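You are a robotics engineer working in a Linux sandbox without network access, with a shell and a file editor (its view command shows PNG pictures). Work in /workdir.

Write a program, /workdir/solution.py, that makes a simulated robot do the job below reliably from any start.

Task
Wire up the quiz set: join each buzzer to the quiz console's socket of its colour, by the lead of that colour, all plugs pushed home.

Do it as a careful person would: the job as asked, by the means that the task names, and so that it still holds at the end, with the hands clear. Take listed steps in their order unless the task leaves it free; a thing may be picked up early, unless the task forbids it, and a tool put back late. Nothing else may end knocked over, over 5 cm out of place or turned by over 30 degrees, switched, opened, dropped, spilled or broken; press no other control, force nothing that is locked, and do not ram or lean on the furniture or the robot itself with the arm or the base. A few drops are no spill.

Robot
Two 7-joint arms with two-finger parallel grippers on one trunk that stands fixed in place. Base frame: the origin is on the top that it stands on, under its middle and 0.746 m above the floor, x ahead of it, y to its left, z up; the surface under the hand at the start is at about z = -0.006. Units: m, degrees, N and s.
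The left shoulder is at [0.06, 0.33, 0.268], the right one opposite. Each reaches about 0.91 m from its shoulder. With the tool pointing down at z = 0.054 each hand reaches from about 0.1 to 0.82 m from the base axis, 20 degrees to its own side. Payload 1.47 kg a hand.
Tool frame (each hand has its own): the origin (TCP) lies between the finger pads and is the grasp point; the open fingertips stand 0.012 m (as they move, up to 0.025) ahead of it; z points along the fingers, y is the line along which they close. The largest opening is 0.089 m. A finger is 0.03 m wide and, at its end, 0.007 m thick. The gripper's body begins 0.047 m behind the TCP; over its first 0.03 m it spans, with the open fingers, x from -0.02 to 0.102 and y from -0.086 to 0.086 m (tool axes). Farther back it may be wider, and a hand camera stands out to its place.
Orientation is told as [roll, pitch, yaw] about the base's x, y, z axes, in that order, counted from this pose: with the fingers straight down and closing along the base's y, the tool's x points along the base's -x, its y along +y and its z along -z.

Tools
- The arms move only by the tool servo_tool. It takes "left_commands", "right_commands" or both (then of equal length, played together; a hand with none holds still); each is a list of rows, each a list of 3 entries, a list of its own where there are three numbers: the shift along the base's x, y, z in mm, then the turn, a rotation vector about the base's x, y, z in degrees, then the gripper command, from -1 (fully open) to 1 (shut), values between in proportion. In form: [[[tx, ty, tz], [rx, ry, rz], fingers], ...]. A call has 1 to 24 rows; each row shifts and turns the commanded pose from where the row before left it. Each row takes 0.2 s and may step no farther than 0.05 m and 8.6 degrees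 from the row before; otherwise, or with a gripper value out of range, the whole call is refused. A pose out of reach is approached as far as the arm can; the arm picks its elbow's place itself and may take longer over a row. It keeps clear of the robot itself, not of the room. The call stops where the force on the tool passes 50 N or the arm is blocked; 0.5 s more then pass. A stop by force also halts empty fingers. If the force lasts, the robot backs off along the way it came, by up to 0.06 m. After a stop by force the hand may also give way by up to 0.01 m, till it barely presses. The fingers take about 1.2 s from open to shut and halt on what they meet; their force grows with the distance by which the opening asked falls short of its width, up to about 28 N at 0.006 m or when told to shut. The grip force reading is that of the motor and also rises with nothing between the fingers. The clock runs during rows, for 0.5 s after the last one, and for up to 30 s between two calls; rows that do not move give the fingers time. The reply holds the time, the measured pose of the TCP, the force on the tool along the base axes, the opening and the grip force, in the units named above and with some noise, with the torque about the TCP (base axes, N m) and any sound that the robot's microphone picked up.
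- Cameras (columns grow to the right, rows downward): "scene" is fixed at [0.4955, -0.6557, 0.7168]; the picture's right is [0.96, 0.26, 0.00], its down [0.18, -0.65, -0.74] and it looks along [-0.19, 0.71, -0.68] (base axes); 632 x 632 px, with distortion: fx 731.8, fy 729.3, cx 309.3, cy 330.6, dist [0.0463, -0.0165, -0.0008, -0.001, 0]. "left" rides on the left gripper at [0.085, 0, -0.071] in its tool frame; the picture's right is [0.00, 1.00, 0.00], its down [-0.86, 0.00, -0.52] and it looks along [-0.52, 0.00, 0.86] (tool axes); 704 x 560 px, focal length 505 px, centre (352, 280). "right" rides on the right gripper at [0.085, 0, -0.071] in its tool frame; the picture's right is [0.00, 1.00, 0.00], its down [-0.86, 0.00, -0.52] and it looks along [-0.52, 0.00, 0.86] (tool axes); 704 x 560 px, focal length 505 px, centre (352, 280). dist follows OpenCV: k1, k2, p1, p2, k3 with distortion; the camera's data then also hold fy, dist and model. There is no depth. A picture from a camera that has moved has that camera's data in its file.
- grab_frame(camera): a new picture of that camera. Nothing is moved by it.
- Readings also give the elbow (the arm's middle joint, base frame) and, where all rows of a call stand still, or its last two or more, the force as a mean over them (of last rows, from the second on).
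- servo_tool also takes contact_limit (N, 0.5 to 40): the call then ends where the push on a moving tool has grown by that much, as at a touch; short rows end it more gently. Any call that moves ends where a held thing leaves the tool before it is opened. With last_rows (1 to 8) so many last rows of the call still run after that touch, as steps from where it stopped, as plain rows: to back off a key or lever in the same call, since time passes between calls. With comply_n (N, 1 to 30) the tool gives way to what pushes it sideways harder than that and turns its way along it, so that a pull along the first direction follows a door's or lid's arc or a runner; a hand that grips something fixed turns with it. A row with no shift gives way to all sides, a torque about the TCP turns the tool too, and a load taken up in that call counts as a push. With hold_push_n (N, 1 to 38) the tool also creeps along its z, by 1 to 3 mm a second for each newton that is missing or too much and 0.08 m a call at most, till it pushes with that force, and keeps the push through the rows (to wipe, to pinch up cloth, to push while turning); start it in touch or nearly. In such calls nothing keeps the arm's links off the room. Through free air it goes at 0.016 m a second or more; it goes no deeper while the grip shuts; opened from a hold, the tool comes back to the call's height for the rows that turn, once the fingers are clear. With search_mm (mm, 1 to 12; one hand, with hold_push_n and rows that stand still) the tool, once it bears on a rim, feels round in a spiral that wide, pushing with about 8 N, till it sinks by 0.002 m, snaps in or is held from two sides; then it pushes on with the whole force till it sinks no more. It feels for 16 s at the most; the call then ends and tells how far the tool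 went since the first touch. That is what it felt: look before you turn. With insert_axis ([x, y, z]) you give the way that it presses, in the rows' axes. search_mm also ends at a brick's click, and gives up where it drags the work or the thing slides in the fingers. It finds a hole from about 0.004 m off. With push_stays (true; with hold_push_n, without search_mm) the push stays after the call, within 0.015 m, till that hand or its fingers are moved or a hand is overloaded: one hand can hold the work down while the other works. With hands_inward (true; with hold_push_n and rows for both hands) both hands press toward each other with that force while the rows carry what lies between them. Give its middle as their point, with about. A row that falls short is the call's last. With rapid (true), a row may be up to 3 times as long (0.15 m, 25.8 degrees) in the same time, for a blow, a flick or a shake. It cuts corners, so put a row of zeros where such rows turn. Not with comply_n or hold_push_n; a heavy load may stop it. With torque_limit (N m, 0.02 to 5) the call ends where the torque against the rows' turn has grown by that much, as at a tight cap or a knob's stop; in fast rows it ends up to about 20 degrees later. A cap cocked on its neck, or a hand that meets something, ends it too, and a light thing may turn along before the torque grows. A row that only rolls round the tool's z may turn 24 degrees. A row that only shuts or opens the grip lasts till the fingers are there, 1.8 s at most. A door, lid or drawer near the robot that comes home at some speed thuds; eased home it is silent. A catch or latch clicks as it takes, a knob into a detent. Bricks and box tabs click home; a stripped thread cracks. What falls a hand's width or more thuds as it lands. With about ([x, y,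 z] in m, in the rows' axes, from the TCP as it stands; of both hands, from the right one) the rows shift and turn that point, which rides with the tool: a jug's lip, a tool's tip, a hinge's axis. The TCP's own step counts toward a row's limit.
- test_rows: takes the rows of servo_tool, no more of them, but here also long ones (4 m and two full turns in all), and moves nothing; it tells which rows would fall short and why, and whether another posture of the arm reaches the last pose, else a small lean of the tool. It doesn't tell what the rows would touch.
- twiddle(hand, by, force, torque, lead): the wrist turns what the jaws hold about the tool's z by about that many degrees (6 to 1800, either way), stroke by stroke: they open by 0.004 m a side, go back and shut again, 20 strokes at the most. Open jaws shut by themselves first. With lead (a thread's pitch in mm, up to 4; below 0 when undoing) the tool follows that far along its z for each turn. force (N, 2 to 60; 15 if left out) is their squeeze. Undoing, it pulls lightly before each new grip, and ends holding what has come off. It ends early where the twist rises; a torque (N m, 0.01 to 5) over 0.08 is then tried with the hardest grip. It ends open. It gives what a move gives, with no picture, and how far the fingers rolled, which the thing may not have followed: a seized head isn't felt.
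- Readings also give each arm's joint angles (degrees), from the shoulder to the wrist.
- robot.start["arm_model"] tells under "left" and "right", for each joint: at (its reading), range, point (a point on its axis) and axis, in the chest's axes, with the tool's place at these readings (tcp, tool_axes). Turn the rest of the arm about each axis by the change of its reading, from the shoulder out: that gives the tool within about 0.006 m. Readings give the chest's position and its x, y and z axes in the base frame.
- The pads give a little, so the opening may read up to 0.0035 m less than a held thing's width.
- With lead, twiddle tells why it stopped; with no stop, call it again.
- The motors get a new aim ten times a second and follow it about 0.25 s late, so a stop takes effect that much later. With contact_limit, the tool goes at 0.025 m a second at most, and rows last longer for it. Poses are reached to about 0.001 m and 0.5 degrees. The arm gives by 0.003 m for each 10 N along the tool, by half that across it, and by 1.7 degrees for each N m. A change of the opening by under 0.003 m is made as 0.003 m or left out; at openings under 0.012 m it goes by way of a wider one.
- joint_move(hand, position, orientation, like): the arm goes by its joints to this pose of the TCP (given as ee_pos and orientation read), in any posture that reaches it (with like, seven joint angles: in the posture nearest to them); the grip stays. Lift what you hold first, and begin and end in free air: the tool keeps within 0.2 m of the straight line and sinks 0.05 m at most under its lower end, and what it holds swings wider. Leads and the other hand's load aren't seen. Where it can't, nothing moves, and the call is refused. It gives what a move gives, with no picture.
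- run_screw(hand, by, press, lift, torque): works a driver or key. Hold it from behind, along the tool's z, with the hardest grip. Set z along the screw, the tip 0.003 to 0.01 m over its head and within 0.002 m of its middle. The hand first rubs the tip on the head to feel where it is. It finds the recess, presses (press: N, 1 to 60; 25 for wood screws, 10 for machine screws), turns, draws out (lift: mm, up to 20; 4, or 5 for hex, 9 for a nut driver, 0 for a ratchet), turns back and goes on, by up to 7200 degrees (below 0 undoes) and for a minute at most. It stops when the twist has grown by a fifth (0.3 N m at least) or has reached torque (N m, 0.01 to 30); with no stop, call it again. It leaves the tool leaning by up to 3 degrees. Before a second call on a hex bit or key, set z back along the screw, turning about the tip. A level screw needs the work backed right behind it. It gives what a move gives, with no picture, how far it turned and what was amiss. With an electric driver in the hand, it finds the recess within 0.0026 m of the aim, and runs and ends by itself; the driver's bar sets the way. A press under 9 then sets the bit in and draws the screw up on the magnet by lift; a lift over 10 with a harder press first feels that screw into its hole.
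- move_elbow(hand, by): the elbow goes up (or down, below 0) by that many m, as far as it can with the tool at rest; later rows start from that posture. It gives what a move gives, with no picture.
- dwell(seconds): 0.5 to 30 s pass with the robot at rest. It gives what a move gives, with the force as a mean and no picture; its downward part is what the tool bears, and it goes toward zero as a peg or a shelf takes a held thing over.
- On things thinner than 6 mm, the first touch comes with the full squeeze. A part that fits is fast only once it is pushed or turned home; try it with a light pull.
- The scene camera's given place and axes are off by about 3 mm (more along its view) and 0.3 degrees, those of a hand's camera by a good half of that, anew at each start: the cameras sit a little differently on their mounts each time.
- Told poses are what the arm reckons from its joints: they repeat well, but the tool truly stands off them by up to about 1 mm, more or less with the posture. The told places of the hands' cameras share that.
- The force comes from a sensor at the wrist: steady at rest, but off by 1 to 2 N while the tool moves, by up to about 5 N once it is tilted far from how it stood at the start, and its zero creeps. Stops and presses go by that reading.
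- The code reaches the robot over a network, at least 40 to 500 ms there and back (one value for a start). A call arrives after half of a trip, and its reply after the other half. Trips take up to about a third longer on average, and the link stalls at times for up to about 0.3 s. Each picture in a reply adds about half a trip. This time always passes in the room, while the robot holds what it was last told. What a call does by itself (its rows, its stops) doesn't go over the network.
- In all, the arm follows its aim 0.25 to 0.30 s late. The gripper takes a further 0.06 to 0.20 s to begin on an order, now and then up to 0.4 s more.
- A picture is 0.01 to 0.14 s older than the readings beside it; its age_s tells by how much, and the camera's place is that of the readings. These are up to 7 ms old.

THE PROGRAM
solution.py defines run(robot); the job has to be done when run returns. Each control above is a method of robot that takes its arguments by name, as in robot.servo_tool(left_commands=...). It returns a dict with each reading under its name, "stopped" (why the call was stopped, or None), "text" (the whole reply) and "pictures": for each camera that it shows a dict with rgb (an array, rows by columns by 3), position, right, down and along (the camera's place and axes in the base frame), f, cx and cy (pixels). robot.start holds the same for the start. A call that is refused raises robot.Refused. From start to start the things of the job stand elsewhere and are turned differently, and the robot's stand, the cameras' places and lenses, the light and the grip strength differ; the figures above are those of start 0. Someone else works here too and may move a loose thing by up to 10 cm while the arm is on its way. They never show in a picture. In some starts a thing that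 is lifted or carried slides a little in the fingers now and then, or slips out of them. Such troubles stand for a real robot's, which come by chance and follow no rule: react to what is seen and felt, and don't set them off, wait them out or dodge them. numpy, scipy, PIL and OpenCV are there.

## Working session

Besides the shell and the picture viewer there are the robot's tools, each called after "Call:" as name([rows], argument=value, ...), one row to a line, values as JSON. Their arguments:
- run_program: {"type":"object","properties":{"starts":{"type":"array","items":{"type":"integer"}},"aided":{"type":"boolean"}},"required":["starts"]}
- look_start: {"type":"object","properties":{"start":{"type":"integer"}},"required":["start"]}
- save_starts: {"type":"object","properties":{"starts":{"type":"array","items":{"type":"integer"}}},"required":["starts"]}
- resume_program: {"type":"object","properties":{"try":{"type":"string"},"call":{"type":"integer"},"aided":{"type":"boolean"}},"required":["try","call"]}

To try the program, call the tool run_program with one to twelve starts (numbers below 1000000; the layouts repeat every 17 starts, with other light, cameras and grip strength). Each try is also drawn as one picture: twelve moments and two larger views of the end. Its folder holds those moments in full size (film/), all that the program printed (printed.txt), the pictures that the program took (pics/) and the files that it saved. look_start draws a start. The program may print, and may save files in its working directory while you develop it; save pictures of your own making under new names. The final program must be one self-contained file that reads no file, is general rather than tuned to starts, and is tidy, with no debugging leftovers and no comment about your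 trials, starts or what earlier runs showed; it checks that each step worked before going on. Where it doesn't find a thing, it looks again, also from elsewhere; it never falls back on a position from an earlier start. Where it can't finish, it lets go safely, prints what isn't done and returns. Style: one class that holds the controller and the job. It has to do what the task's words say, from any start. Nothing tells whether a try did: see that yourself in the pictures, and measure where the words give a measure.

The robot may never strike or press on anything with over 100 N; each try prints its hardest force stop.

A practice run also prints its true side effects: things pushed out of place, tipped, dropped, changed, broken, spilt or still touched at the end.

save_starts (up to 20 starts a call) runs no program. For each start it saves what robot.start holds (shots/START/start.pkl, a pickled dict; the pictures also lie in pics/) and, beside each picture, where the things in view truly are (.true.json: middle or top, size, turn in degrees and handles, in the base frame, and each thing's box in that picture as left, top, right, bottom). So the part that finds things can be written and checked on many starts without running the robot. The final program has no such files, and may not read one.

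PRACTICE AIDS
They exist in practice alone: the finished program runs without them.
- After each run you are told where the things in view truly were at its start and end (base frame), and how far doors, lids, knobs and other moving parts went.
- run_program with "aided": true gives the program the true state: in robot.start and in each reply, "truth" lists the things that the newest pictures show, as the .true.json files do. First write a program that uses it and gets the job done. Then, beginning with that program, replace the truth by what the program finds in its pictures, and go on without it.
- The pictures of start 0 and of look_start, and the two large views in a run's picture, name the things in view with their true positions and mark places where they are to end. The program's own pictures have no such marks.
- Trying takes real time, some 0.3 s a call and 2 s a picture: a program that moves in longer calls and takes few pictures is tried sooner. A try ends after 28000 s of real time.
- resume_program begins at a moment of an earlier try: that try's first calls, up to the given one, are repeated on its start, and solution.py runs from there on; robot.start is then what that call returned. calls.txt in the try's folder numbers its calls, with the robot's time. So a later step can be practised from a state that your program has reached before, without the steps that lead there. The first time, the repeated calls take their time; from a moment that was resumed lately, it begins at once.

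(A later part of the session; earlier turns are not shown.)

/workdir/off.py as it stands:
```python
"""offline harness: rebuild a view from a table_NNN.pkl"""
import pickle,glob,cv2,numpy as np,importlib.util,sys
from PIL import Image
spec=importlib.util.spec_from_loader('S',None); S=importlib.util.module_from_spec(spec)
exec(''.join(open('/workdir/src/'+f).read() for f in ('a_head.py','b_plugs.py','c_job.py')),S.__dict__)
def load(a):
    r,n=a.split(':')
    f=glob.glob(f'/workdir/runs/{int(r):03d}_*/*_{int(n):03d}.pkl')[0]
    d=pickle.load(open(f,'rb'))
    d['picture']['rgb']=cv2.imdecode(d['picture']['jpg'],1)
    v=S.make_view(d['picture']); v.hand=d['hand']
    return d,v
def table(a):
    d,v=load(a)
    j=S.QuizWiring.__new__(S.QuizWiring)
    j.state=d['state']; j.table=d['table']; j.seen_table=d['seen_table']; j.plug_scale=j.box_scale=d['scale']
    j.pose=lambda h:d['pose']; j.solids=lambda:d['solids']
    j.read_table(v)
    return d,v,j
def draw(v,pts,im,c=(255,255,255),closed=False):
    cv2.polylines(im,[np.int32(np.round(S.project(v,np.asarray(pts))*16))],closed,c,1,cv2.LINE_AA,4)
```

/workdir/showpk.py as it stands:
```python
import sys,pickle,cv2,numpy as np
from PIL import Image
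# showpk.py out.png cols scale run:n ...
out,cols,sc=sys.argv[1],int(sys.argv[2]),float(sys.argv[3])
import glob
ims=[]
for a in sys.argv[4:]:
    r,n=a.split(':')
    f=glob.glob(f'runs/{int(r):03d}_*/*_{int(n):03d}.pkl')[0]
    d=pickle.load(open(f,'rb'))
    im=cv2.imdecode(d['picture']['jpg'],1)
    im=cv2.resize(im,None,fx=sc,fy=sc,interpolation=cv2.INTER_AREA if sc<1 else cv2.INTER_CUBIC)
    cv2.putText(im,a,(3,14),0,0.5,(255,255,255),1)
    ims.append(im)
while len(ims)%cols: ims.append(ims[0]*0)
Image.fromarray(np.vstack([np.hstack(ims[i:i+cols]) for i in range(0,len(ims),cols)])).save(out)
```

Call:
run_program(starts=[2,3,5], aided=true)

```text
start 2: the program ran to its end; ended at 2993 s after 1855 calls; force stops 0; side effects: none; picture: runs/011_start2/film.png
truly, at the start (base frame, m): yellow lead middle [0.238, 0.098, -0.004]; yellow plug middle [0.32, 0.118, 0.0], turned -28.0 degrees; yellow plug middle [0.364, 0.216, 0.0], turned -45.0 degrees; red lead middle [0.264, -0.022, -0.001]; red plug middle [0.341, 0.014, 0.0], turned -49.0 degrees; red plug middle [0.401, 0.081, 0.0], turned -45.0 degrees; blue lead middle [0.269, -0.1, -0.004]; blue plug middle [0.395, -0.048, 0.0], turned -74.0 degrees; blue plug middle [0.403, -0.127, 0.0], turned -84.0 degrees; green lead middle [0.26, -0.266, -0.004]; green plug middle [0.386, -0.277, 0.0], turned -124.0 degrees; green plug middle [0.377, -0.357, 0.0], turned -105.0 degrees
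truly, at the end (base frame, m): yellow lead middle [0.312, 0.101, 0.004]; yellow plug middle [0.449, 0.033, 0.023], turned -85.0 degrees; yellow plug middle [0.44, 0.155, 0.023], turned -85.0 degrees; red lead middle [0.321, 0.126, 0.006]; red plug middle [0.453, -0.019, 0.023], turned -85.0 degrees; red plug middle [0.429, 0.29, 0.023], turned -85.0 degrees; blue lead middle [0.352, -0.227, 0.004]; blue plug middle [0.457, -0.07, 0.023], turned -85.0 degrees; blue plug middle [0.483, -0.378, 0.023], turned -86.0 degrees; green lead middle [0.413, -0.165, 0.033]; green plug middle [0.459, -0.121, 0.023], turned -85.0 degrees; green plug middle [0.472, -0.243, 0.023], turned -86.0 degrees
]   seat#242 blue buzzer -0.1 true 0.6
[2742s/2832r]   seat#243 green buzzer 1.4 true 2.5
[2748s/2836r]   seat#244 green console 5.0 true 2.5
[2782s/2868r]   BEHIND green console 5.0 NOSNAP peak 41
[2782s/2868r]   seat#244 blue console 0.2 true 0.6
[2782s/2868r]   seat#244 red console 1.0 true 0.8
[2782s/2868r]   seat#244 yellow console 0.1 true 0.7
[2784s/2871r]   seat#245 yellow buzzer 0.5 true 0.4
[2787s/2872r]   seat#246 red buzzer 1.4 true 1.0
[2790s/2874r]   seat#247 blue buzzer -0.2 true 0.6
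[2793s/2876r]   seat#248 green buzzer -0.0 true 2.5
[2798s/2880r]   seat#249 green console 5.0 true 2.5
[2836s/2916r]   MISSED left [ 418.5 -125.2  112. ][0 0 4] at [ 423.  -122.9  113.9][0 0 4] [43.0, 28.1, 9.8, 98.9, -5.8, 53.4, -121.0] []
[2836s/2916r]   BEHIND green console 5.0 NOSNAP peak 42
[2836s/2916r]   seat#249 blue console 0.0 true 0.6
[2836s/2916r]   seat#249 red console 1.3 true 0.8
[2836s/2916r]   seat#249 yellow console 0.0 true 0.7
[2838s/2919r]   seat#250 yellow buzzer 0.5 true 0.4
[2841s/2921r]   seat#251 red buzzer 1.0 true 1.0
[2845s/2923r]   seat#252 blue buzzer -0.1 true 0.6
[2847s/2925r]   seat#253 green buzzer 0.1 true 2.5
[2853s/2929r]   seat#254 green console 5.0 true 2.5
[2887s/2964r]   BEHIND green console 5.0 NOSNAP peak 41
[2887s/2964r]   seat#254 blue console 1.1 true 0.6
[2887s/2964r]   seat#254 red console 1.1 true 0.8
[2887s/2964r]   seat#254 yellow console 0.2 true 0.7
[2890s/2966r]   seat#255 yellow buzzer 0.4 true 0.4
[2892s/2968r]   seat#256 red buzzer 0.2 true 1.0
[2896s/2971r]   seat#257 blue buzzer -0.1 true 0.6
[2898s/2972r]   seat#258 green buzzer 0.1 true 2.5
[2904s/2976r]   seat#259 green console 5.0 true 2.5
[2938s/3007r]   BEHIND green console 5.0 NOSNAP peak 41
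[2938s/3007r]   seat#259 blue console 0.2 true 0.6
[2938s/3007r]   seat#259 red console 1.2 true 0.8
[2938s/3007r]   seat#259 yellow console 0.2 true 0.7
[2941s/3009r]   seat#260 yellow buzzer 0.3 true 0.4
[2943s/3011r]   seat#261 red buzzer 0.2 true 1.0
[2946s/3013r]   seat#262 blue buzzer -0.2 true 0.6
[2948s/3014r]   seat#263 green buzzer 1.6 true 2.5
[2954s/3017r]   seat#264 green console 5.0 true 2.5
[2987s/3051r]   BEHIND green console 5.0 NOSNAP peak 41
[2987s/3051r]   seat#264 blue console 1.1 true 0.6
[2987s/3051r]   seat#264 red console 1.3 true 0.8
[2987s/3051r]   seat#264 yellow console 0.0 true 0.7
[2990s/3053r]   seat#265 yellow buzzer 0.5 true 0.4
[2992s/3055r]   seat#266 red buzzer 1.2 true 1.0
Not plugged in: green console
[2992s/3055r] END

start 3: the program ran to its end; ended at 556 s after 343 calls; force stops 0; side effects: none; picture: runs/011_start3/film.png
truly, at the start (base frame, m): yellow lead middle [0.245, 0.312, -0.006]; yellow plug middle [0.402, 0.274, -0.001], turned -84.0 degrees; yellow plug middle [0.348, 0.354, -0.001], turned -97.0 degrees; red lead middle [0.233, 0.107, -0.006]; red plug middle [0.347, 0.03, -0.001], turned -105.0 degrees; red plug middle [0.363, 0.103, -0.001], turned -114.0 degrees; blue lead middle [0.224, -0.023, -0.004]; blue plug middle [0.362, -0.021, -0.001], turned -104.0 degrees; blue plug middle [0.335, -0.048, -0.001], turned -87.0 degrees; green lead middle [0.241, -0.33, -0.006]; green plug middle [0.387, -0.276, -0.001], turned -88.0 degrees; green plug middle [0.358, -0.383, -0.001], turned -80.0 degrees
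truly, at the end (base frame, m): yellow lead middle [0.334, 0.096, 0.025]; yellow plug middle [0.421, 0.076, 0.022], turned -93.0 degrees; yellow plug middle [0.426, 0.198, 0.022], turned -92.0 degrees; red lead middle [0.308, 0.184, 0.001]; red plug middle [0.418, 0.024, 0.022], turned -93.0 degrees; red plug middle [0.433, 0.333, 0.022], turned -92.0 degrees; blue lead middle [0.291, -0.176, 0.003]; blue plug middle [0.416, -0.027, 0.022], turned -92.0 degrees; blue plug middle [0.403, -0.336, 0.022], turned -93.0 degrees; green lead middle [0.277, -0.132, 0.003]; green plug middle [0.414, -0.078, 0.022], turned -93.0 degrees; green plug middle [0.409, -0.201, 0.022], turned -93.0 degrees
.3] 90 0.072 F [0.4 0.8 0.2]
[370s/387r]   push it sank and bears agai [ 7.8 -1.1  0.4] off [21.5 -0.2 -1.8] NOSNAP peak 24 F [-2.9  0.9 -2.2]
[373s/391r]   seat#34 yellow console 10.7 true 8.5
[395s/429r]   BEHIND yellow console 10.7 snap peak 25
[395s/429r] STEP right green barrel [ 335.1 -385.7   16.8][  0   0 370] -> ('buzzer', 0) open 27 cost 3.44 CROWDED
[404s/436r]  look#37 r g(0.360,-0.379;-50|1.8)e[0.2 1.8]1
[404s/436r] STEP right green barrel [ 339.1 -356.5   16.8][  0   0 310] -> ('buzzer', 0) open 21 cost 1.16 
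[409s/439r]  look#38 r g(0.360,-0.381;-51|1.8)e[1.6 0.7]0
[418s/444r]   pick ok barrel [ 346.  -363.2   17.4][  0   0 309] w 0.0151 27.8 table -8.8 -8.4
[422s/454r]   grip#39 True prior [-21.7   0.   18. ] 0.0 fit [-21.7   0.3  19.8] -0.2 q1.52 true [-20.   -0.4  18.3] 90 0.072 F [-0.2  0.2 -0.3]
[440s/476r]   push it sank and bears agai [19.4 -1.6  2.6] off [19.6 -0.4  2.2] NOSNAP peak 25 F [-2.8 -0.3 -3.1]
[444s/480r]   seat#40 green buzzer 9.9 true 12.7
[462s/497r]   BEHIND green buzzer 9.9 snap peak 16
[462s/497r] STEP right blue barrel [322.9 -46.5  17.2][  0   0 364] -> ('buzzer', 0) open 21 cost 4.13 CROWDED
[470s/504r]  look#43 r b(0.343,-0.049;4|1.5)e[0.9 0.6]0
[470s/504r] STEP right blue cord [287.1 -53.8  17.2][  0   0 377] -> None open 20 cost 2.74 
[472s/505r]  look#44 r b(0.342,-0.049;4|1.6)e[0.4 1.1]0
[482s/514r]   pick ok cord [277.4 -57.9  17.7][  0   0 392] w 0.004 28.1 table -8.4 -8.4
[495s/546r]   LAID [230.9 -87.3 111.1][  0   0 386]
[497s/549r]  look#45 r b(0.297,-0.092;-12|1.8)e[1.5 1.3]-1
[497s/549r] STEP right blue barrel [275.4 -87.5  17.2][  0   0 348] -> ('buzzer', 0) open 27 cost 1.16 
[500s/552r]  look#46 r b(0.297,-0.093;-11|1.8)e[2.2 0.9]0
[509s/557r]   pick ok barrel [275.7 -88.   17.3][  0   0 350] w 0.0151 27.8 table -8.4 -8.3
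[514s/568r]   grip#47 True prior [-21.7  -0.   18. ] 0.0 fit [-21.8   0.5  19.7] 1.1 q1.56 true [-19.9   0.1  18.6] 89 0.072 F [-0.3  0.4 -0.1]
[534s/594r]   push it sank and bears agai [19.6 -0.3  2.5] off [29.6  0.4  1.3] snap peak 23 F [-3.  -0.2 -2.1]
[540s/599r]   seat#48 blue buzzer -0.0 true 2.8
[543s/602r]   seat#49 green buzzer 0.1 true 2.7
[550s/613r]   seat#50 green console 0.2 true -3.9
[550s/613r]   seat#50 blue console 0.6 true -3.1
[550s/613r]   seat#50 red console 1.0 true -2.4
[550s/613r]   seat#50 yellow console 0.4 true -2.5
[553s/616r]   seat#51 yellow buzzer 1.2 true -1.2
[555s/620r]   seat#52 red buzzer 0.1 true -1.1
All eight plugs are home.
[555s/620r] END

start 5: the program ran to its end; ended at 2803 s after 1807 calls; force stops 0; side effects: none; picture: runs/011_start5/film.png
truly, at the start (base frame, m): yellow lead middle [0.27, 0.429, 0.002]; yellow plug middle [0.389, 0.309, 0.007], turned -128.0 degrees; yellow plug middle [0.344, 0.406, 0.007], turned -145.0 degrees; red lead middle [0.239, 0.158, 0.004]; red plug middle [0.363, 0.154, 0.007], turned -70.0 degrees; red plug middle [0.362, 0.189, 0.007], turned -88.0 degrees; blue lead middle [0.241, 0.02, 0.002]; blue plug middle [0.377, 0.056, 0.007], turned -87.0 degrees; blue plug middle [0.364, -0.065, 0.007], turned -96.0 degrees; green lead middle [0.219, -0.164, 0.002]; green plug middle [0.305, -0.131, 0.007], turned -94.0 degrees; green plug middle [0.374, -0.14, 0.007], turned -64.0 degrees
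truly, at the end (base frame, m): yellow lead middle [0.397, 0.179, 0.031]; yellow plug middle [0.465, 0.275, 0.029], turned -95.0 degrees; red lead middle [0.348, 0.263, 0.01]; red plug middle [0.448, 0.1, 0.029], turned -96.0 degrees; red plug middle [0.48, 0.409, 0.029], turned -95.0 degrees; blue lead middle [0.31, -0.088, 0.014]; blue plug middle [0.443, 0.051, 0.029], turned -96.0 degrees; blue plug middle [0.41, -0.257, 0.029], turned -96.0 degrees; green lead middle [0.327, -0.075, 0.018]; green plug middle [0.424, -0.123, 0.029], turned -96.0 degrees; green plug middle [0.437, 0.003, 0.029], turned -96.0 degrees
blue console 0.1 true 0.1
[2566s/3609r]   seat#250 red console 0.5 true 0.6
[2566s/3609r]   seat#250 yellow console 2.4 true 2.3
[2595s/3662r]   BEHIND yellow console 2.4 NOSNAP peak 41
[2601s/3666r]   seat#251 yellow buzzer 0.9 true -0.1
[2604s/3668r]   seat#252 red buzzer 0.3 true -0.9
[2607s/3670r]   seat#253 blue buzzer 0.8 true 0.6
[2609s/3672r]   seat#254 green buzzer 0.1 true 0.7
[2612s/3674r]   seat#255 green console 0.6 true 1.4
[2612s/3674r]   seat#255 blue console 0.1 true 0.1
[2612s/3674r]   seat#255 red console 0.5 true 0.6
[2612s/3674r]   seat#255 yellow console 2.3 true 2.3
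[2644s/3728r]   MISSED right [411.4 152.5 120. ][  0   1 354] at [416.3 150.7 122.3][  0   0 355] [76.2, 33.5, -28.3, 92.9, 18.1, 57.8, -132.2] []
[2644s/3728r]   BEHIND yellow console 2.3 NOSNAP peak 42
[2650s/3732r]   seat#256 yellow buzzer 0.9 true -0.1
[2653s/3734r]   seat#257 red buzzer 0.3 true -0.9
[2657s/3736r]   seat#258 blue buzzer 0.7 true 0.6
[2660s/3738r]   seat#259 green buzzer 0.0 true 0.7
[2662s/3740r]   seat#260 green console 0.6 true 1.4
[2662s/3740r]   seat#260 blue console 0.2 true 0.1
[2662s/3740r]   seat#260 red console 0.5 true 0.6
[2662s/3740r]   seat#260 yellow console 2.3 true 2.3
[2698s/3802r]   MISSED right [411.7 153.1 120. ][  0   1 354] at [416.4 151.7 120.8][  0   0 354] [72.5, 32.9, -23.6, 92.6, 15.1, 57.6, -130.1] []
[2698s/3802r]   BEHIND yellow console 2.3 NOSNAP peak 41
[2704s/3805r]   seat#261 yellow buzzer 1.0 true -0.1
[2706s/3807r]   seat#262 red buzzer 0.2 true -0.9
[2710s/3809r]   seat#263 blue buzzer 0.7 true 0.6
[2713s/3811r]   seat#264 green buzzer 0.0 true 0.7
[2715s/3812r]   seat#265 green console 0.6 true 1.4
[2715s/3812r]   seat#265 blue console 0.1 true 0.1
[2715s/3812r]   seat#265 red console 0.6 true 0.6
[2715s/3813r]   seat#265 yellow console 2.3 true 2.3
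[2745s/3862r]   BEHIND yellow console 2.3 NOSNAP peak 41
[2750s/3865r]   seat#266 yellow buzzer 0.9 true -0.1
[2753s/3867r]   seat#267 red buzzer 0.3 true -0.9
[2755s/3868r]   seat#268 blue buzzer 0.8 true 0.6
[2758s/3870r]   seat#269 green buzzer 0.0 true 0.7
[2761s/3872r]   seat#270 green console 0.6 true 1.4
[2761s/3873r]   seat#270 blue console 0.1 true 0.1
[2761s/3873r]   seat#270 red console 0.6 true 0.6
[2761s/3873r]   seat#270 yellow console 2.4 true 2.3
[2794s/3928r]   BEHIND yellow console 2.4 NOSNAP peak 42
[2799s/3932r]   seat#271 yellow buzzer 0.8 true -0.1
[2802s/3934r]   seat#272 red buzzer 0.2 true -0.9
Not plugged in: yellow console
[2802s/3934r] END
```

```bash
cd /workdir && grep -v "look#" runs/011_start3/printed.txt | cut -c1-190 | head -75
```

```text
[27s/18r] sockets: scale 1.085 table {'left': np.float64(-6.1), 'right': np.float64(-9.4)} row yaw -2.6
     ('green', 'buzzer') {'l': [411.6, -202.3, 23.2]} yaw -3.0 r 14.50
     ('blue', 'buzzer') {'l': [404.0, -337.1, 23.7]} yaw -3.1 r 14.43
     ('red', 'console') {'l': [420.6, 23.0, 24.3]} yaw -3.1 r 14.46
     ('yellow', 'console') {'l': [423.3, 74.0, 24.3]} yaw -3.1 r 14.42
     ('green', 'console') {'l': [415.1, -79.0, 24.4]} yaw -3.1 r 14.35
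     ('blue', 'console') {'l': [417.8, -28.2, 24.4]} yaw -3.1 r 14.42
     ('red', 'buzzer') {'r': [439.9, 333.7, 21.2]} yaw -2.5 r 14.44
     ('yellow', 'buzzer') {'r': [434.2, 199.0, 20.7]} yaw -2.5 r 14.45
[46s/32r] STEP left red barrel [330.7  33.7  17.9][  0   0 -15] -> ('console', 0) open 27 cost 0.59 
[62s/41r]   pick ok barrel [328.6  34.2  17. ][  0   0 -16] w 0.0151 28.4 table -7.7 -8.8
[65s/48r]   grip#11 True prior [-21.7   0.   18. ] 0.0 fit [-21.2  -0.3  15.2] 0.1 q1.47 true [-23.3   0.2  17.5] 89 0.072 F [-0.2 -0.1 -0.1]
[85s/74r]   push it sank and bears agai [ 6.3 -0.3 -0.3] off [31.8  0.6 -2.2] snap peak 24 F [-2.8  0.4 -2.6]
[88s/77r] STEP left blue barrel [343.4 -17.5  16.8][  0   0 -15] -> ('console', 0) open 21 cost 0.68 
[97s/83r]   pick FAILED barrel [341.3 -18.8  21.6][ 0  0 -5] w 0.0208 0.0 table -8.8 -8.8
[101s/87r] STEP right green barrel [ 370.9 -276.8   16.8][  0   0 362] -> ('console', 0) open 27 cost 0.75 
[124s/103r]   pick ok barrel [ 372.4 -275.9   17.5][  0   0 363] w 0.0151 27.9 table -8.8 -8.4
[129s/111r]   grip#17 True prior [-21.7   0.   18. ] 0.0 fit [-20.4   0.4  19.5] -0.2 q1.48 true [-19.    0.1  18. ] 90 0.072 F [ 0.   0.2 -0.2]
[145s/131r]   push it sank and bears agai [17.7 -1.1  1.8] off [20.8 -0.1  1.3] NOSNAP peak 26 F [-1.6  2.  -3.4]
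[149s/134r]   seat#18 green console 10.0 true 12.8
[167s/153r]   BEHIND green console 10.0 snap peak 21
[167s/153r] STEP right blue barrel [336.9 -18.2  17.2][  0   0 355] -> ('console', 0) open 21 cost 0.84 
[178s/161r]   pick ok barrel [344.3 -18.   20.3][  0   0 355] w 0.0151 27.9 table -8.4 -8.4
[181s/168r]   grip#20 True prior [-21.7   0.   21.1] 0.0 fit [-21.4   0.1  22. ] -0.2 q1.57 true [-20.6  -0.4  21. ] 91 0.072 F [-0.1  0.2 -0.3]
[198s/194r]   push it sank and bears agai [ 8.4 -0.3  1. ] off [29.8  0.3  0.5] snap peak 18 F [-2.1  1.7 -2.3]
[201s/196r] STEP left yellow barrel [332.4 353.8  17.2][ 0  0 -7] -> ('buzzer', 0) open 21 cost 1.25 
[220s/209r]   pick ok barrel [329.9 354.   17.2][ 0  0 -7] w 0.0151 27.8 table -8.4 -8.9
[224s/218r]   grip#24 True prior [-21.7  -0.   18. ] 0.0 fit [-20.7  -0.9  14.8] -0.2 q1.81 true [-22.9   0.7  17.5] 90 0.072 F [ 0.2 -0.1 -0.2]
[240s/237r]   push it sank and bears agai [7.  0.  0.2] off [20.7  0.1 -1.7] NOSNAP peak 24 F [-2.6 -1.3 -3.9]
[244s/240r]   seat#25 yellow buzzer 11.3 true 8.9
[266s/266r]   BEHIND yellow buzzer 11.3 snap peak 21
[266s/266r] STEP left red pin [388.8  95.5  16.7][  0   0 -19] -> None open 20 cost 2.59 
[268s/269r] STEP left red barrel [348.7 108.3  16.7][  0   0 -17] -> ('buzzer', 0) open 27 cost 1.03 
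[288s/281r]   pick ok barrel [348.6 108.6  16.6][  0   0 -16] w 0.0151 27.9 table -8.9 -8.8
[292s/292r]   grip#30 True prior [-21.7  -0.   18. ] 0.0 fit [-21.5  -0.9  15.2] -0.8 q1.50 true [-23.    0.9  17.6] 90 0.072 F [0.2 0.1 0.1]
[311s/323r]   push it sank and bears agai [15.6 -0.7 -2.2] off [35.   0.2 -3.2] NOSNAP peak 20 F [-3.1 -0.1 -3.8]
[315s/327r]   seat#31 red buzzer 2.6 true 0.9
[333s/345r]   BEHIND red buzzer 2.6 snap peak 19
[333s/345r] STEP left yellow cord [352.1 267.9  16.8][ 0  0 14] -> None open 20 cost 2.63 
[346s/353r]   pick ok barrel [378.  262.6  16.8][ 0  0 25] w 0.0151 27.8 table -8.8 -8.8
[351s/363r]   grip#33 True prior [-21.7   0.   18. ] 0.0 fit [-20.9  -0.5  14.8] -1.0 q1.81 true [-23.4   0.7  17.3] 90 0.072 F [0.4 0.8 0.2]
[370s/387r]   push it sank and bears agai [ 7.8 -1.1  0.4] off [21.5 -0.2 -1.8] NOSNAP peak 24 F [-2.9  0.9 -2.2]
[373s/391r]   seat#34 yellow console 10.7 true 8.5
[395s/429r]   BEHIND yellow console 10.7 snap peak 25
[395s/429r] STEP right green barrel [ 335.1 -385.7   16.8][  0   0 370] -> ('buzzer', 0) open 27 cost 3.44 CROWDED
[404s/436r] STEP right green barrel [ 339.1 -356.5   16.8][  0   0 310] -> ('buzzer', 0) open 21 cost 1.16 
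[418s/444r]   pick ok barrel [ 346.  -363.2   17.4][  0   0 309] w 0.0151 27.8 table -8.8 -8.4
[422s/454r]   grip#39 True prior [-21.7   0.   18. ] 0.0 fit [-21.7   0.3  19.8] -0.2 q1.52 true [-20.   -0.4  18.3] 90 0.072 F [-0.2  0.2 -0.3]
[440s/476r]   push it sank and bears agai [19.4 -1.6  2.6] off [19.6 -0.4  2.2] NOSNAP peak 25 F [-2.8 -0.3 -3.1]
[444s/480r]   seat#40 green buzzer 9.9 true 12.7
[462s/497r]   BEHIND green buzzer 9.9 snap peak 16
[462s/497r] STEP right blue barrel [322.9 -46.5  17.2][  0   0 364] -> ('buzzer', 0) open 21 cost 4.13 CROWDED
[470s/504r] STEP right blue cord [287.1 -53.8  17.2][  0   0 377] -> None open 20 cost 2.74 
[482s/514r]   pick ok cord [277.4 -57.9  17.7][  0   0 392] w 0.004 28.1 table -8.4 -8.4
[495s/546r]   LAID [230.9 -87.3 111.1][  0   0 386]
[497s/549r] STEP right blue barrel [275.4 -87.5  17.2][  0   0 348] -> ('buzzer', 0) open 27 cost 1.16 
[509s/557r]   pick ok barrel [275.7 -88.   17.3][  0   0 350] w 0.0151 27.8 table -8.4 -8.3
[514s/568r]   grip#47 True prior [-21.7  -0.   18. ] 0.0 fit [-21.8   0.5  19.7] 1.1 q1.56 true [-19.9   0.1  18.6] 89 0.072 F [-0.3  0.4 -0.1]
[534s/594r]   push it sank and bears agai [19.6 -0.3  2.5] off [29.6  0.4  1.3] snap peak 23 F [-3.  -0.2 -2.1]
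[540s/599r]   seat#48 blue buzzer -0.0 true 2.8
[543s/602r]   seat#49 green buzzer 0.1 true 2.7
[550s/613r]   seat#50 green console 0.2 true -3.9
[550s/613r]   seat#50 blue console 0.6 true -3.1
[550s/613r]   seat#50 red console 1.0 true -2.4
[550s/613r]   seat#50 yellow console 0.4 true -2.5
[553s/616r]   seat#51 yellow buzzer 1.2 true -1.2
[555s/620r]   seat#52 red buzzer 0.1 true -1.1
All eight plugs are home.
[555s/620r] END
```

```bash
cd /workdir && for s in 2 5; do grep -v "look#" runs/011_start$s/printed.txt | cut -c1-170 | grep -v "pick ok" | awk '/seat#/{n++} n<14' | grep -v "^    " ; done
```

```text
[27s/18r] sockets: scale 1.090 table {'right': np.float64(-8.9), 'left': np.float64(-10.3)} row yaw 4.7
[42s/31r] STEP left yellow barrel [352.6 201.6  16. ][ 0  0 45] -> ('buzzer', 0) open 27 cost 0.58 
[67s/51r]   grip#13 True prior [-21.8   0.   17.9] 0.0 fit [-21.9  -0.9  20.7] -0.6 q1.57 true [-21.7   0.3  18.1] 90 0.072 F [ 0.2 -0.2 -0.2]
[86s/74r]   push it sank and bears agai [19.6  2.3  3.1] off [30.7  0.5  2.4] snap peak 16 F [-1.3 -0.4 -2.6]
[89s/76r] STEP right blue barrel [379.3 -54.   17.7][  0   0 376] -> ('console', 0) open 27 cost 0.64 
[113s/100r]   grip#17 True prior [-21.8   0.   17.9] 0.0 fit [-22.8  -1.1  20.6] -0.8 q1.47 true [-20.4   0.2  18.1] 90 0.072 F [ 0.   0.  -0.2]
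[131s/123r]   push it sank and bears agai [18.2  1.3  2.8] off [21.  -0.3  1.4] NOSNAP peak 26 F [-1.7  2.  -3.8]
[135s/126r]   seat#18 blue console 10.3 true 12.4
[156s/149r]   BEHIND blue console 10.3 snap peak 20
[156s/149r] STEP right red barrel [329.9   1.8  17.6][  0   0 401] -> ('console', 0) open 27 cost 0.68 
[159s/151r] STEP right green barrel [ 361.4 -353.7   17.6][  0   0 345] -> ('buzzer', 0) open 27 cost 0.83 
[177s/167r]   grip#21 True prior [-21.8   0.   17.9] 0.0 fit [-22.9  -0.9  20.3] -0.5 q1.40 true [-20.9  -0.7  18.3] 90 0.072 F [-0.4  0.3  0. ]
[196s/191r]   push it sank and bears agai [18.8  1.3  1.8] off [20.8  0.2  1.5] NOSNAP peak 26 F [-2.6 -0.4 -2.6]
[200s/195r]   seat#22 green buzzer 9.8 true 12.5
[220s/215r]   BEHIND green buzzer 9.8 snap peak 20
[220s/215r] STEP left red barrel [391.9  71.1  17.5][ 0  0 44] -> ('buzzer', 0) open 27 cost 0.90 
[228s/222r] STEP left yellow barrel [314.3 101.8  17.5][ 0  0 63] -> ('console', 0) open 27 cost 0.89 
[247s/240r]   grip#27 True prior [-21.8  -0.   17.9] 0.0 fit [-21.2  -0.3  20. ] 1.4 q1.53 true [-21.1  -0.1  17.7] 88 0.072 F [ 0.3  0.  -0.4]
[266s/266r]   push it sank and bears agai [19.4  2.2  3.2] off [30.9  0.5  1.7] snap peak 15 F [-1.3 -1.9 -2.2]
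[269s/269r] STEP left red barrel [339.2   7.8  17.8][ 0  0 45] -> ('console', 0) open 27 cost 0.85 
[272s/271r] STEP right blue barrel [ 387.4 -129.1   17.8][  0   0 367] -> ('buzzer', 0) open 27 cost 1.27 
[293s/295r]   grip#30 True prior [-21.8   0.   17.9] 0.0 fit [-22.1  -0.9  20.1] -0.3 q1.56 true [-20.2  -0.8  17.6] 90 0.072 F [-0.1  0.2 -0.2]
[308s/315r]   push it sank and bears agai [17.9  1.6  1.5] off [23.3  0.7  0.4] NOSNAP peak 26 F [ 2.6  0.7 -6.8]
[312s/319r]   seat#31 blue buzzer 8.9 true 9.6
[342s/355r]   BEHIND blue buzzer 8.9 snap peak 15
[342s/355r] STEP right green barrel [ 374.1 -266.2   17.5][  0   0 324] -> ('console', 0) open 27 cost 0.83 
[367s/382r]   grip#33 True prior [-30.5  -0.   17.9] 0.0 fit [-31.2  -1.   20.2] -0.4 q1.29 true [-28.5  -0.5  18.2] 90 0.072 F [-0.4  0.   0.1]
[388s/430r]   push it sank and bears agai [17.7  1.4  1.5] off [28.3 -0.3  0.7] NOSNAP peak 26 F [-2.9  0.5 -0.9]
[391s/438r]   seat#34 green console 3.6 true 5.3
[421s/474r]   MISSED right [ 418.2 -125.5  111.9][  0   0 365] at [ 422.6 -125.7  114.4][  0   0 364] [58.4, -0.4, -29.1, 137.9, -0.1, 42.2, -154.9] []
[421s/474r]   BEHIND green console 3.6 NOSNAP peak 41
[421s/474r] STEP left red barrel [390.9  68.3  17.5][ 0  0 38] -> ('buzzer', 0) open 21 cost 1.33 
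[426s/477r] STEP left red cord [330.7  43.6  17.5][ 0  0 -4] -> None open 20 cost 3.03 
[428s/480r] STEP left red barrel [387.3  68.7  17.5][ 0  0 37] -> ('buzzer', 0) open 27 cost 0.90 
[446s/502r]   grip#38 True prior [-26.2   0.   17.9] 0.0 fit [-26.8  -0.4  20.9] -0.6 q1.45 true [-26.5  -0.1  18.3] 89 0.072 F [ 0.1 -0.1 -0.4]
[462s/528r]   push it sank and bears agai [22.3  1.7  2.5] off [31.  -0.   2.6] snap peak 12 F [-0.8  0.7 -2.8]
[466s/531r] STEP right red barrel [370.1 -23.9  17.6][  0   0 234] -> ('console', 0) open 27 cost 0.76 
[469s/534r] STEP right red cord [315.3 -52.1  17.6][  0   0 320] -> None open 20 cost 3.05 
[498s/583r]   LAID [270.7 -17.9 112.3][  0   0 331]
[499s/584r] STEP left red barrel [351.8 -50.3  17.7][  0   0 -44] -> ('console', 0) open 27 cost 1.01 
[520s/610r]   grip#43 True prior [-26.2   0.   17.9] 0.0 fit [-25.9  -0.1  18.8] 3.4 q1.18 true [-24.2   1.2  18. ] 81 0.072 F [-0.1  0.1 -0.5]
[552s/658r]   push it sank and bears agai [6.7 0.2 7.7] off [ 8.5 -0.7  5.9] NOSNAP peak 24 F [-2.6 -0.8 -2.5]
[554s/663r]   grip#44 True prior [-26.2  -0.1  17.9] 0.0 fit [-23.5  -0.3  15.2] -0.6 q1.19 true [-24.7   0.5  17.6] 83 0.072 F [ 0.1  0.2 -0.4]
[580s/703r]   push it sank and bears agai [ 7.3 -0.3  7.6] off [ 9.3 -0.4  5.2] NOSNAP peak 24 F [-2.5 -0.5 -2.8]
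[593s/731r]   LAID [370.8 -50.6 112.2][0 0 4]
[594s/733r] STEP left red barrel [382.3 -45.8  17.7][  0   0 -29] -> ('console', 0) open 27 cost 1.17 
[610s/755r]   grip#47 True prior [-21.8   0.   17.9] 0.0 fit [-22.9  -0.5  22. ] 2.7 q1.35 true [-19.5  -0.   17.8] 83 0.072 F [ 0.   0.2 -0.5]
[636s/795r]   push it sank and bears agai [7.5 0.9 7.2] off [ 9.4 -0.4  5.4] NOSNAP peak 26 F [-2.4 -0.5 -3. ]
[638s/800r]   grip#48 True prior [-21.8  -0.5  17.9] 0.0 fit [-20.2  -0.4  21.2] 4.7 q1.36 true [-19.3   0.7  18.1] 85 0.072 F [-0.1  0.1 -0.4]
[660s/828r]   push it sank and bears agai [8.1 0.8 6.4] off [10.6 -0.3  4.7] NOSNAP peak 24 F [-1.2 -1.2 -3. ]
[673s/854r]   LAID [376.5 -50.8 111.8][0 0 5]
[674s/856r] STEP right red barrel [377.3 -44.2  17.6][  0   0 335] -> ('console', 0) open 27 cost 1.40 
[694s/880r]   grip#51 True prior [-19.1  -0.   17.9] 0.0 fit [-20.1  -0.9  20.4] 3.3 q1.40 true [-16.1  -0.6  18.3] 83 0.072 F [-0.1 -0.3 -0.1]
[717s/913r]   push it sank and bears agai [ 7.5 -0.6  5.5] off [9.3 0.  3.7] NOSNAP peak 25 F [-2.3  0.4 -2.3]
[719s/917r]   grip#52 True prior [-19.1  -0.9  17.9] 0.0 fit [-18.1  -0.9  20.2] 4.8 q1.48 true [-15.7  -0.1  17.7] 85 0.072 F [ 0.3 -0.4 -0.3]
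[738s/938r]   push it sank and bears agai [8.8 0.3 4.4] off [11.6  0.5  2.5] NOSNAP peak 25 F [-2.4  0.6 -2.7]
[751s/964r]   LAID [377.5 -49.7 111.9][  0   0 365]
[752s/966r] STEP right red barrel [378.7 -44.1  17.6][  0   0 334] -> ('console', 0) open 27 cost 1.59 
[768s/986r]   grip#55 True prior [-26.2  -0.   17.9] 0.0 fit [-27.1  -0.9  20.7] 3.6 q1.40 true [-23.   -0.6  17.9] 84 0.072 F [-0.1 -0.4 -0.1]
[787s/1009r]   push it sank and bears agai [ 7.6 -0.7  4.8] off [10.  -0.1  3.6] NOSNAP peak 25 F [-0.6  1.9 -4. ]
[789s/1013r]   grip#56 True prior [-26.2  -0.9  17.9] 0.0 fit [-25.5  -1.   21.1] 4.7 q1.46 true [-22.7  -0.5  18. ] 85 0.072 F [ 0.1  0.1 -0.2]
[811s/1044r]   push it sank and bears agai [12.3  0.4  1.2] off [33.2 -0.2 -0.6] snap peak 16 F [-1.   0.9 -2.4]
[825s/1053r]   seat#57 blue buzzer -0.1 true 0.6
[828s/1056r]   seat#58 green buzzer 1.5 true 2.5
[834s/1061r]   seat#59 green console 5.0 true 3.5
[870s/1102r]   BEHIND green console 5.0 NOSNAP peak 41
[870s/1102r]   seat#59 blue console 1.0 true 0.6
[870s/1102r]   seat#59 red console 1.2 true 0.8
[870s/1102r]   seat#59 yellow console 0.3 true 0.7
[873s/1105r]   seat#60 yellow buzzer 0.6 true 0.4
[875s/1107r]   seat#61 red buzzer 1.2 true 1.0
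[878s/1109r]   seat#62 blue buzzer -0.1 true 0.6
[6s/3r]   MISSED left [ 357.7 -233.6  123.8][ -2 -19  -6] at [ 358.8 -195.   139.6][ -2 -18  -8] [90.7, 27.8, -30.0, 102.9, -2.2, 43.3, -121.6] ['left hand out of reach, 
[30s/21r] sockets: scale 1.044 table {'left': np.float64(-1.3), 'right': np.float64(0.7)} row yaw -5.9
[50s/36r] STEP right green barrel [ 288.8 -130.6   25.3][  0   0 357] -> ('buzzer', 0) open 27 cost 0.67 
[70s/53r]   grip#13 True prior [-20.9   0.   18.2] 0.0 fit [-21.    0.1  17.6] 0.4 q1.48 true [-19.9   0.6  18.5] 89 0.069 F [ 0.1 -0.2 -0.3]
[87s/74r]   push it sank and bears agai [ 7.5 -0.8  0.2] off [20.6  0.5 -0.7] NOSNAP peak 26 F [-2.2  0.9 -2.5]
[90s/77r]   seat#14 green buzzer 9.8 true 10.7
[110s/100r]   BEHIND green buzzer 9.8 snap peak 21
[110s/100r] STEP right blue barrel [348.7 -63.4  25.5][  0   0 354] -> ('buzzer', 0) open 27 cost 0.68 
[130s/123r]   grip#18 True prior [-20.9  -0.   18.2] 0.0 fit [-20.6   0.1  16.9] 0.3 q1.62 true [-19.8   0.6  18.3] 90 0.069 F [-0.2  0.1 -0.3]
[151s/149r]   push it sank and bears agai [ 7.4 -1.1  1. ] off [21.7  0.1 -1.3] NOSNAP peak 26 F [-1.9  0.9 -3.7]
[155s/152r]   seat#19 blue buzzer 9.9 true 9.6
[176s/173r]   BEHIND blue buzzer 9.9 snap peak 24
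[176s/173r] STEP right red barrel [347.4 148.4  25.2][  0   0 380] -> ('console', 0) open 27 cost 0.82 
[191s/188r]   grip#21 True prior [-20.9  -0.   18.2] 0.0 fit [-20.9   0.1  17.3] 0.1 q1.50 true [-20.3  -0.1  18.8] 90 0.069 F [-0.2  0.3 -0.2]
[210s/211r]   push it sank and bears agai [ 7.1 -0.3  0.8] off [29.4  0.3 -0.5] snap peak 21 F [-2.3  0.5 -1.9]
[213s/214r] STEP left yellow barrel [332.8 417.3  25.4][  0   0 306] -> ('buzzer', 0) open 27 cost 0.98 
[231s/230r]   grip#23 True prior [-20.9   0.   18.2] 0.0 fit [-20.5  -1.5  18.8] -0.9 q1.78 true [-22.3  -0.5  18.4] 91 0.069 F [-0.4 -0.4  0. ]
[252s/257r]   push it sank and bears agai [11.1 -0.9  1.9] off [28.7  0.8  1.5] snap peak 22 F [-3.2  0.6 -0.8]
[256s/260r] STEP right yellow barrel [369.  320.5  27.5][  5  -2 322] -> ('console', 0) open 27 cost 1.27 
[277s/282r]   grip#25 True prior [-20.9  -0.   18.2] 0.0 fit [-21.2  -0.4  18.2] 1.2 q1.72 true [-20.1  -0.5  19.4] 88 0.069 F [-0.1  0.6 -0.1]
[297s/323r]   push it sank and bears agai [ 8.  -0.7  1.1] off [20.5 -0.3  0.5] NOSNAP peak 25 F [-2.9  1.  -0.4]
[300s/330r]   seat#26 yellow console 10.9 true 11.4
[315s/363r]   SEND right {} stopped in row 2 (right hand): the held thing left the tool; the commanded pose is now the measured one heard None F [-1.4  0.3  0.8] w 0.0103
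[318s/369r]   BEHIND yellow console 10.9 NOSNAP peak 15
[318s/370r] STEP left blue pin [393.5  72.2  25.1][ 0  0 55] -> None open 20 cost 2.74 
[331s/378r] STEP left blue barrel [370.6  37.7  25.1][ 0  0 54] -> ('console', 0) open 27 cost 0.61 
[352s/400r]   grip#31 True prior [-20.9  -0.   18.2] 0.0 fit [-20.5  -1.6  18.6] -0.2 q1.51 true [-22.6  -0.5  18.3] 90 0.069 F [-0.6 -0.7  0.2]
[370s/426r]   push it sank and bears agai [18.2 -2.   1.7] off [29.9 -0.1  1.4] snap peak 16 F [-2.5 -1.2 -1.5]
[373s/428r] STEP right green cord [ 331.9 -164.8   25.3][ 0  0 38] -> None open 20 cost 2.83 
[384s/435r] STEP left green barrel [ 365.3 -148.3   25.3][ 0  0 35] -> ('console', 0) open 27 cost 0.81 
[405s/455r]   grip#34 True prior [-20.9   0.   18.2] 0.0 fit [-23.7   2.4  17.8] -0.5 q0.65 true [-20.2  -0.4  26.7] 50 0.069 F [-0.7 -0.7  1. ]
[443s/528r]   push - [1.5 0.7 1.9] off [30.4  0.6 12.1] NOSNAP peak 25 F [-6.8  0.1 -2.1]
[447s/538r]   MISSED left [422.2   1.9 119.8][-2  1 -6] at [427.    2.1 122.6][-3  0 -6] [2.2, 14.0, 40.1, 122.5, -9.6, 45.3, -137.5] []
[447s/539r]   seat#35 green console None true 8.6
[475s/567r] STEP left red cord [302.  191.7  25.4][  0   0 -28] -> None open 20 cost 2.81 
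[501s/605r]   LAID [246.7 191.8 119.9][ 0  0 -7]
[504s/610r] STEP left red barrel [292.7 211.3  25.8][ 0  0 31] -> ('buzzer', 0) open 27 cost 1.52 
[520s/631r]   grip#42 True prior [-20.9   0.   18.2] 0.0 fit [-20.9  -1.5  19.7] -0.3 q1.52 true [-22.5  -0.2  19. ] 90 0.069 F [-0.4 -0.7 -0.1]
[539s/655r]   push it sank and bears agai [17.6 -2.   2. ] off [29.4  0.7  1.8] snap peak 23 F [-2.6  0.6 -2.8]
[542s/658r] STEP right green cord [393.2  18.3  25.5][ 0  0 77] -> None open 14 cost 3.15 
[545s/661r] STEP right green cord [389.5  10.9  25.5][  0   0 124] -> None open 20 cost 3.26 
[555s/676r]   pick FAILED cord [365.8  28.1  28.7][  0   0 107] w 0.0205 0.1 table -0.1 -0.1
[559s/683r] STEP left green cord [390.9   9.1  25.5][  0   0 122] -> None open 20 cost 3.47 
[574s/701r]   pick FAILED cord [375.4  33.1  30.8][  0   0 110] w 0.0145 0.1 table -0.1 -0.1
[578s/708r] STEP left green cord [370.2  32.5  25.5][  0   0 104] -> None open 20 cost 3.51 
[605s/752r]   LAID [312.   -7.4 119.4][ 0  0 25]
[606s/753r] STEP left green barrel [329.2   3.6  25.8][ 0  0 84] -> ('console', 0) open 27 cost 1.77 
[623s/775r]   grip#51 True prior [-20.9  -0.   18.2] 0.0 fit [-20.   -1.5  18.7] -2.0 q1.44 true [-22.5  -0.7  18.3] 92 0.069 F [-0.3 -0.6 -0.5]
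[644s/810r]   push it sank and bears agai [ 8.1 -1.5  1.9] off [21.1 -0.3  2.3] NOSNAP peak 25 F [-2.6 -1.7 -2.7]
[647s/813r]   seat#52 green console 9.6 true 8.4
[668s/849r]   BEHIND green console 9.6 snap peak 21
[680s/856r]   seat#53 blue buzzer 0.8 true 0.6
[684s/859r]   seat#54 green buzzer -0.0 true 0.7
[689s/863r]   seat#55 green console 0.7 true -0.6
[689s/863r]   seat#55 blue console 0.3 true -1.5
[689s/863r]   seat#55 red console 1.6 true 0.6
[689s/863r]   seat#55 yellow console 10.9 true 11.4
[695s/873r]   SEND left {} stopped in row 1 (left hand): the held thing left the tool; the commanded pose is now the measured one heard None F [-0.6  0.2 -0.2] w 0.0103
[699s/883r]   SEND left {} stopped in row 2 (left hand): the held thing left the tool; the commanded pose is now the measured one heard None F [-1.7  0.4  0.2] w 0.0103
[702s/889r]   BEHIND yellow console 10.9 NOSNAP peak 7
[704s/891r]   seat#56 yellow buzzer 0.9 true -0.1
[715s/898r]   seat#57 red buzzer 0.3 true -0.9
```

```bash
cd /workdir && sed -i 's#glob.glob(f.runs/{int(r):03d}_\*/\*_{int(n):03d}.pkl.)#glob.glob(f"runs/{int(r.split(chr(46))[0]):03d}_start{(r.split(chr(46))+[chr(42)])[1]}/*_{int(n):03d}.pkl")#' showpk.py && sed -i 's#glob.glob(f./workdir/runs/{int(r):03d}_\*/\*_{int(n):03d}.pkl.)#glob.glob(f"/workdir/runs/{int(r.split(chr(46))[0]):03d}_start{(r.split(chr(46))+[chr(42)])[1]}/*_{int(n):03d}.pkl")#' off.py && python3 showpk.py view/a.png 3 0.66 11.2:32 11.2:33 11.2:34 11.5:24 11.5:25 11.5:26 11.5:33 11.5:34 11.5:35; du -sh runs
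```

```text
674M	runs
```

View /workdir/view/a.png

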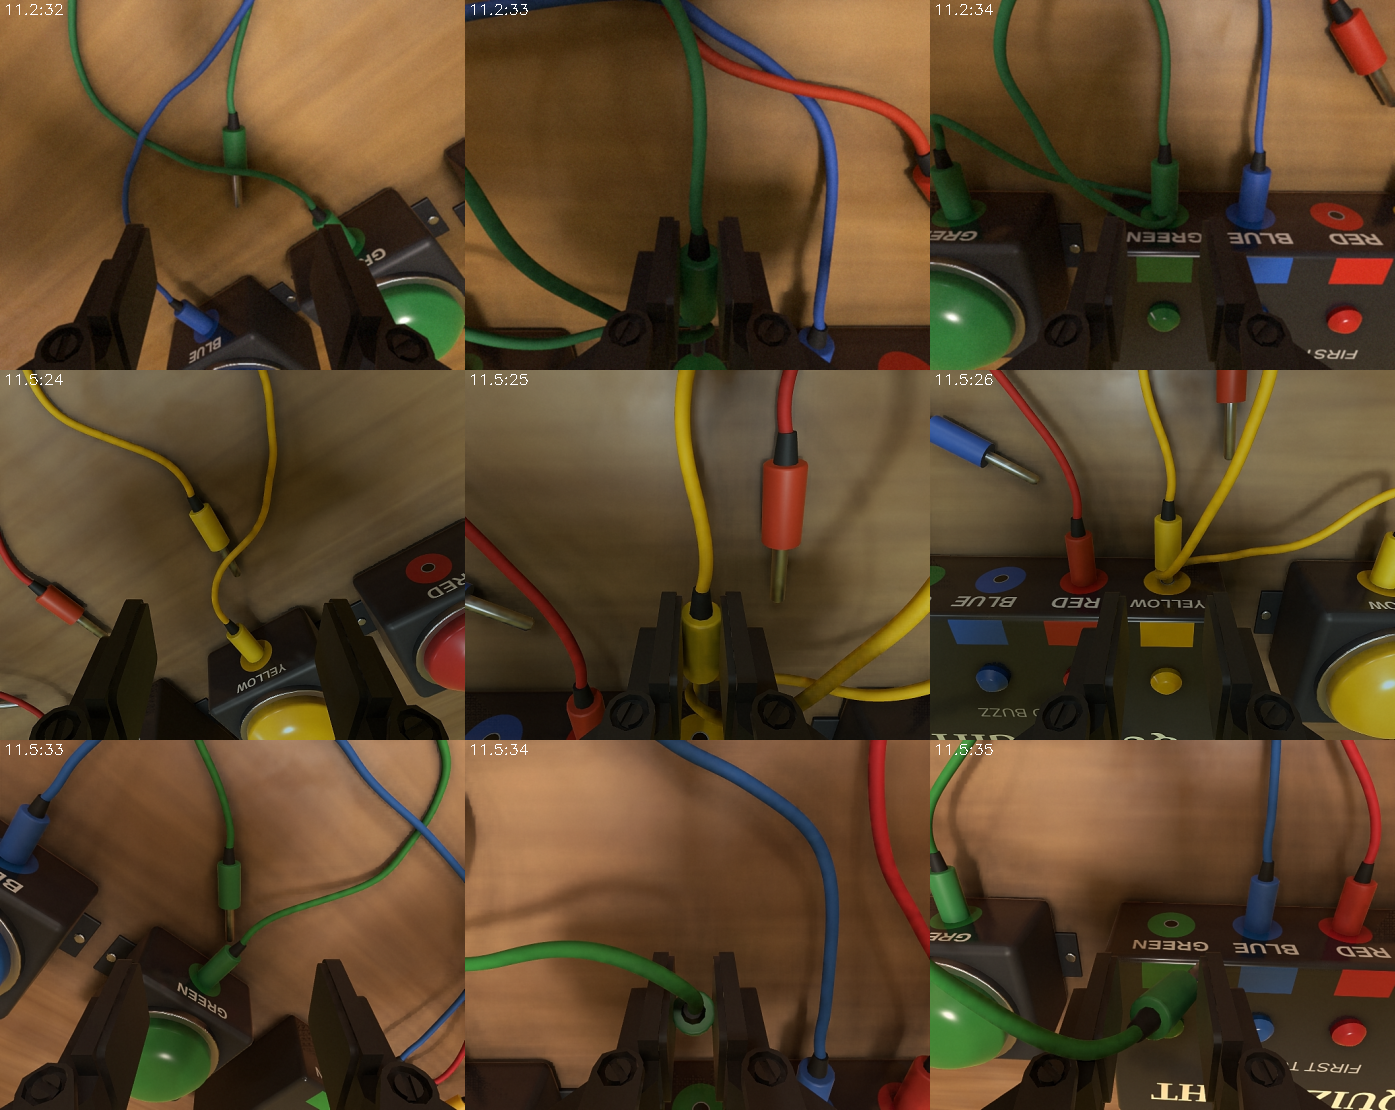

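```bash
cd /workdir && cat > t2.py <<'E'
import pickle,glob
for n in range(39,57):
    f=glob.glob(f'runs/011_start2/*_{n:03d}.pkl')
    if not f: continue
    d=pickle.load(open(f[0],'rb'))
    print(f[0][-13:],[(t['centre'],t['yaw'],t['tilt']) for t in d['truth'] if t['name']=='red plug' and t['centre'][1]<0.1])
E
python3 t2.py; python3 showpk.py view/a.png 3 0.66 11.2:42 11.2:43 11.2:46 11.2:47 11.2:50 11.2:51
```

```text
table_039.pkl [([0.423, -0.073, 0.002], -111.0, 78)]
table_040.pkl [([0.423, -0.073, 0.002], -111.0, 78)]
table_041.pkl [([0.367, -0.062, 0.0], -126.0, 81)]
table_042.pkl [([0.367, -0.062, 0.0], -126.0, 81)]
/grip_043.pkl [([0.401, -0.022, 0.02], -82.0, 81)]
/grip_044.pkl [([0.404, -0.023, 0.023], -83.0, 83)]
table_045.pkl [([0.396, -0.052, 0.0], -117.0, 83)]
table_046.pkl [([0.396, -0.052, 0.0], -117.0, 83)]
/grip_047.pkl [([0.402, -0.023, 0.021], -86.0, 83)]
/grip_048.pkl [([0.403, -0.022, 0.022], -86.0, 85)]
table_049.pkl [([0.395, -0.052, 0.0], -114.0, 83)]
table_050.pkl [([0.395, -0.052, 0.0], -114.0, 83)]
/grip_051.pkl [([0.402, -0.024, 0.021], -87.0, 83)]
/grip_052.pkl [([0.403, -0.023, 0.024], -87.0, 85)]
table_053.pkl [([0.395, -0.052, 0.0], -115.0, 83)]
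table_054.pkl [([0.395, -0.052, 0.0], -115.0, 83)]
/grip_055.pkl [([0.402, -0.024, 0.021], -87.0, 84)]
/grip_056.pkl [([0.403, -0.023, 0.024], -87.0, 85)]
```

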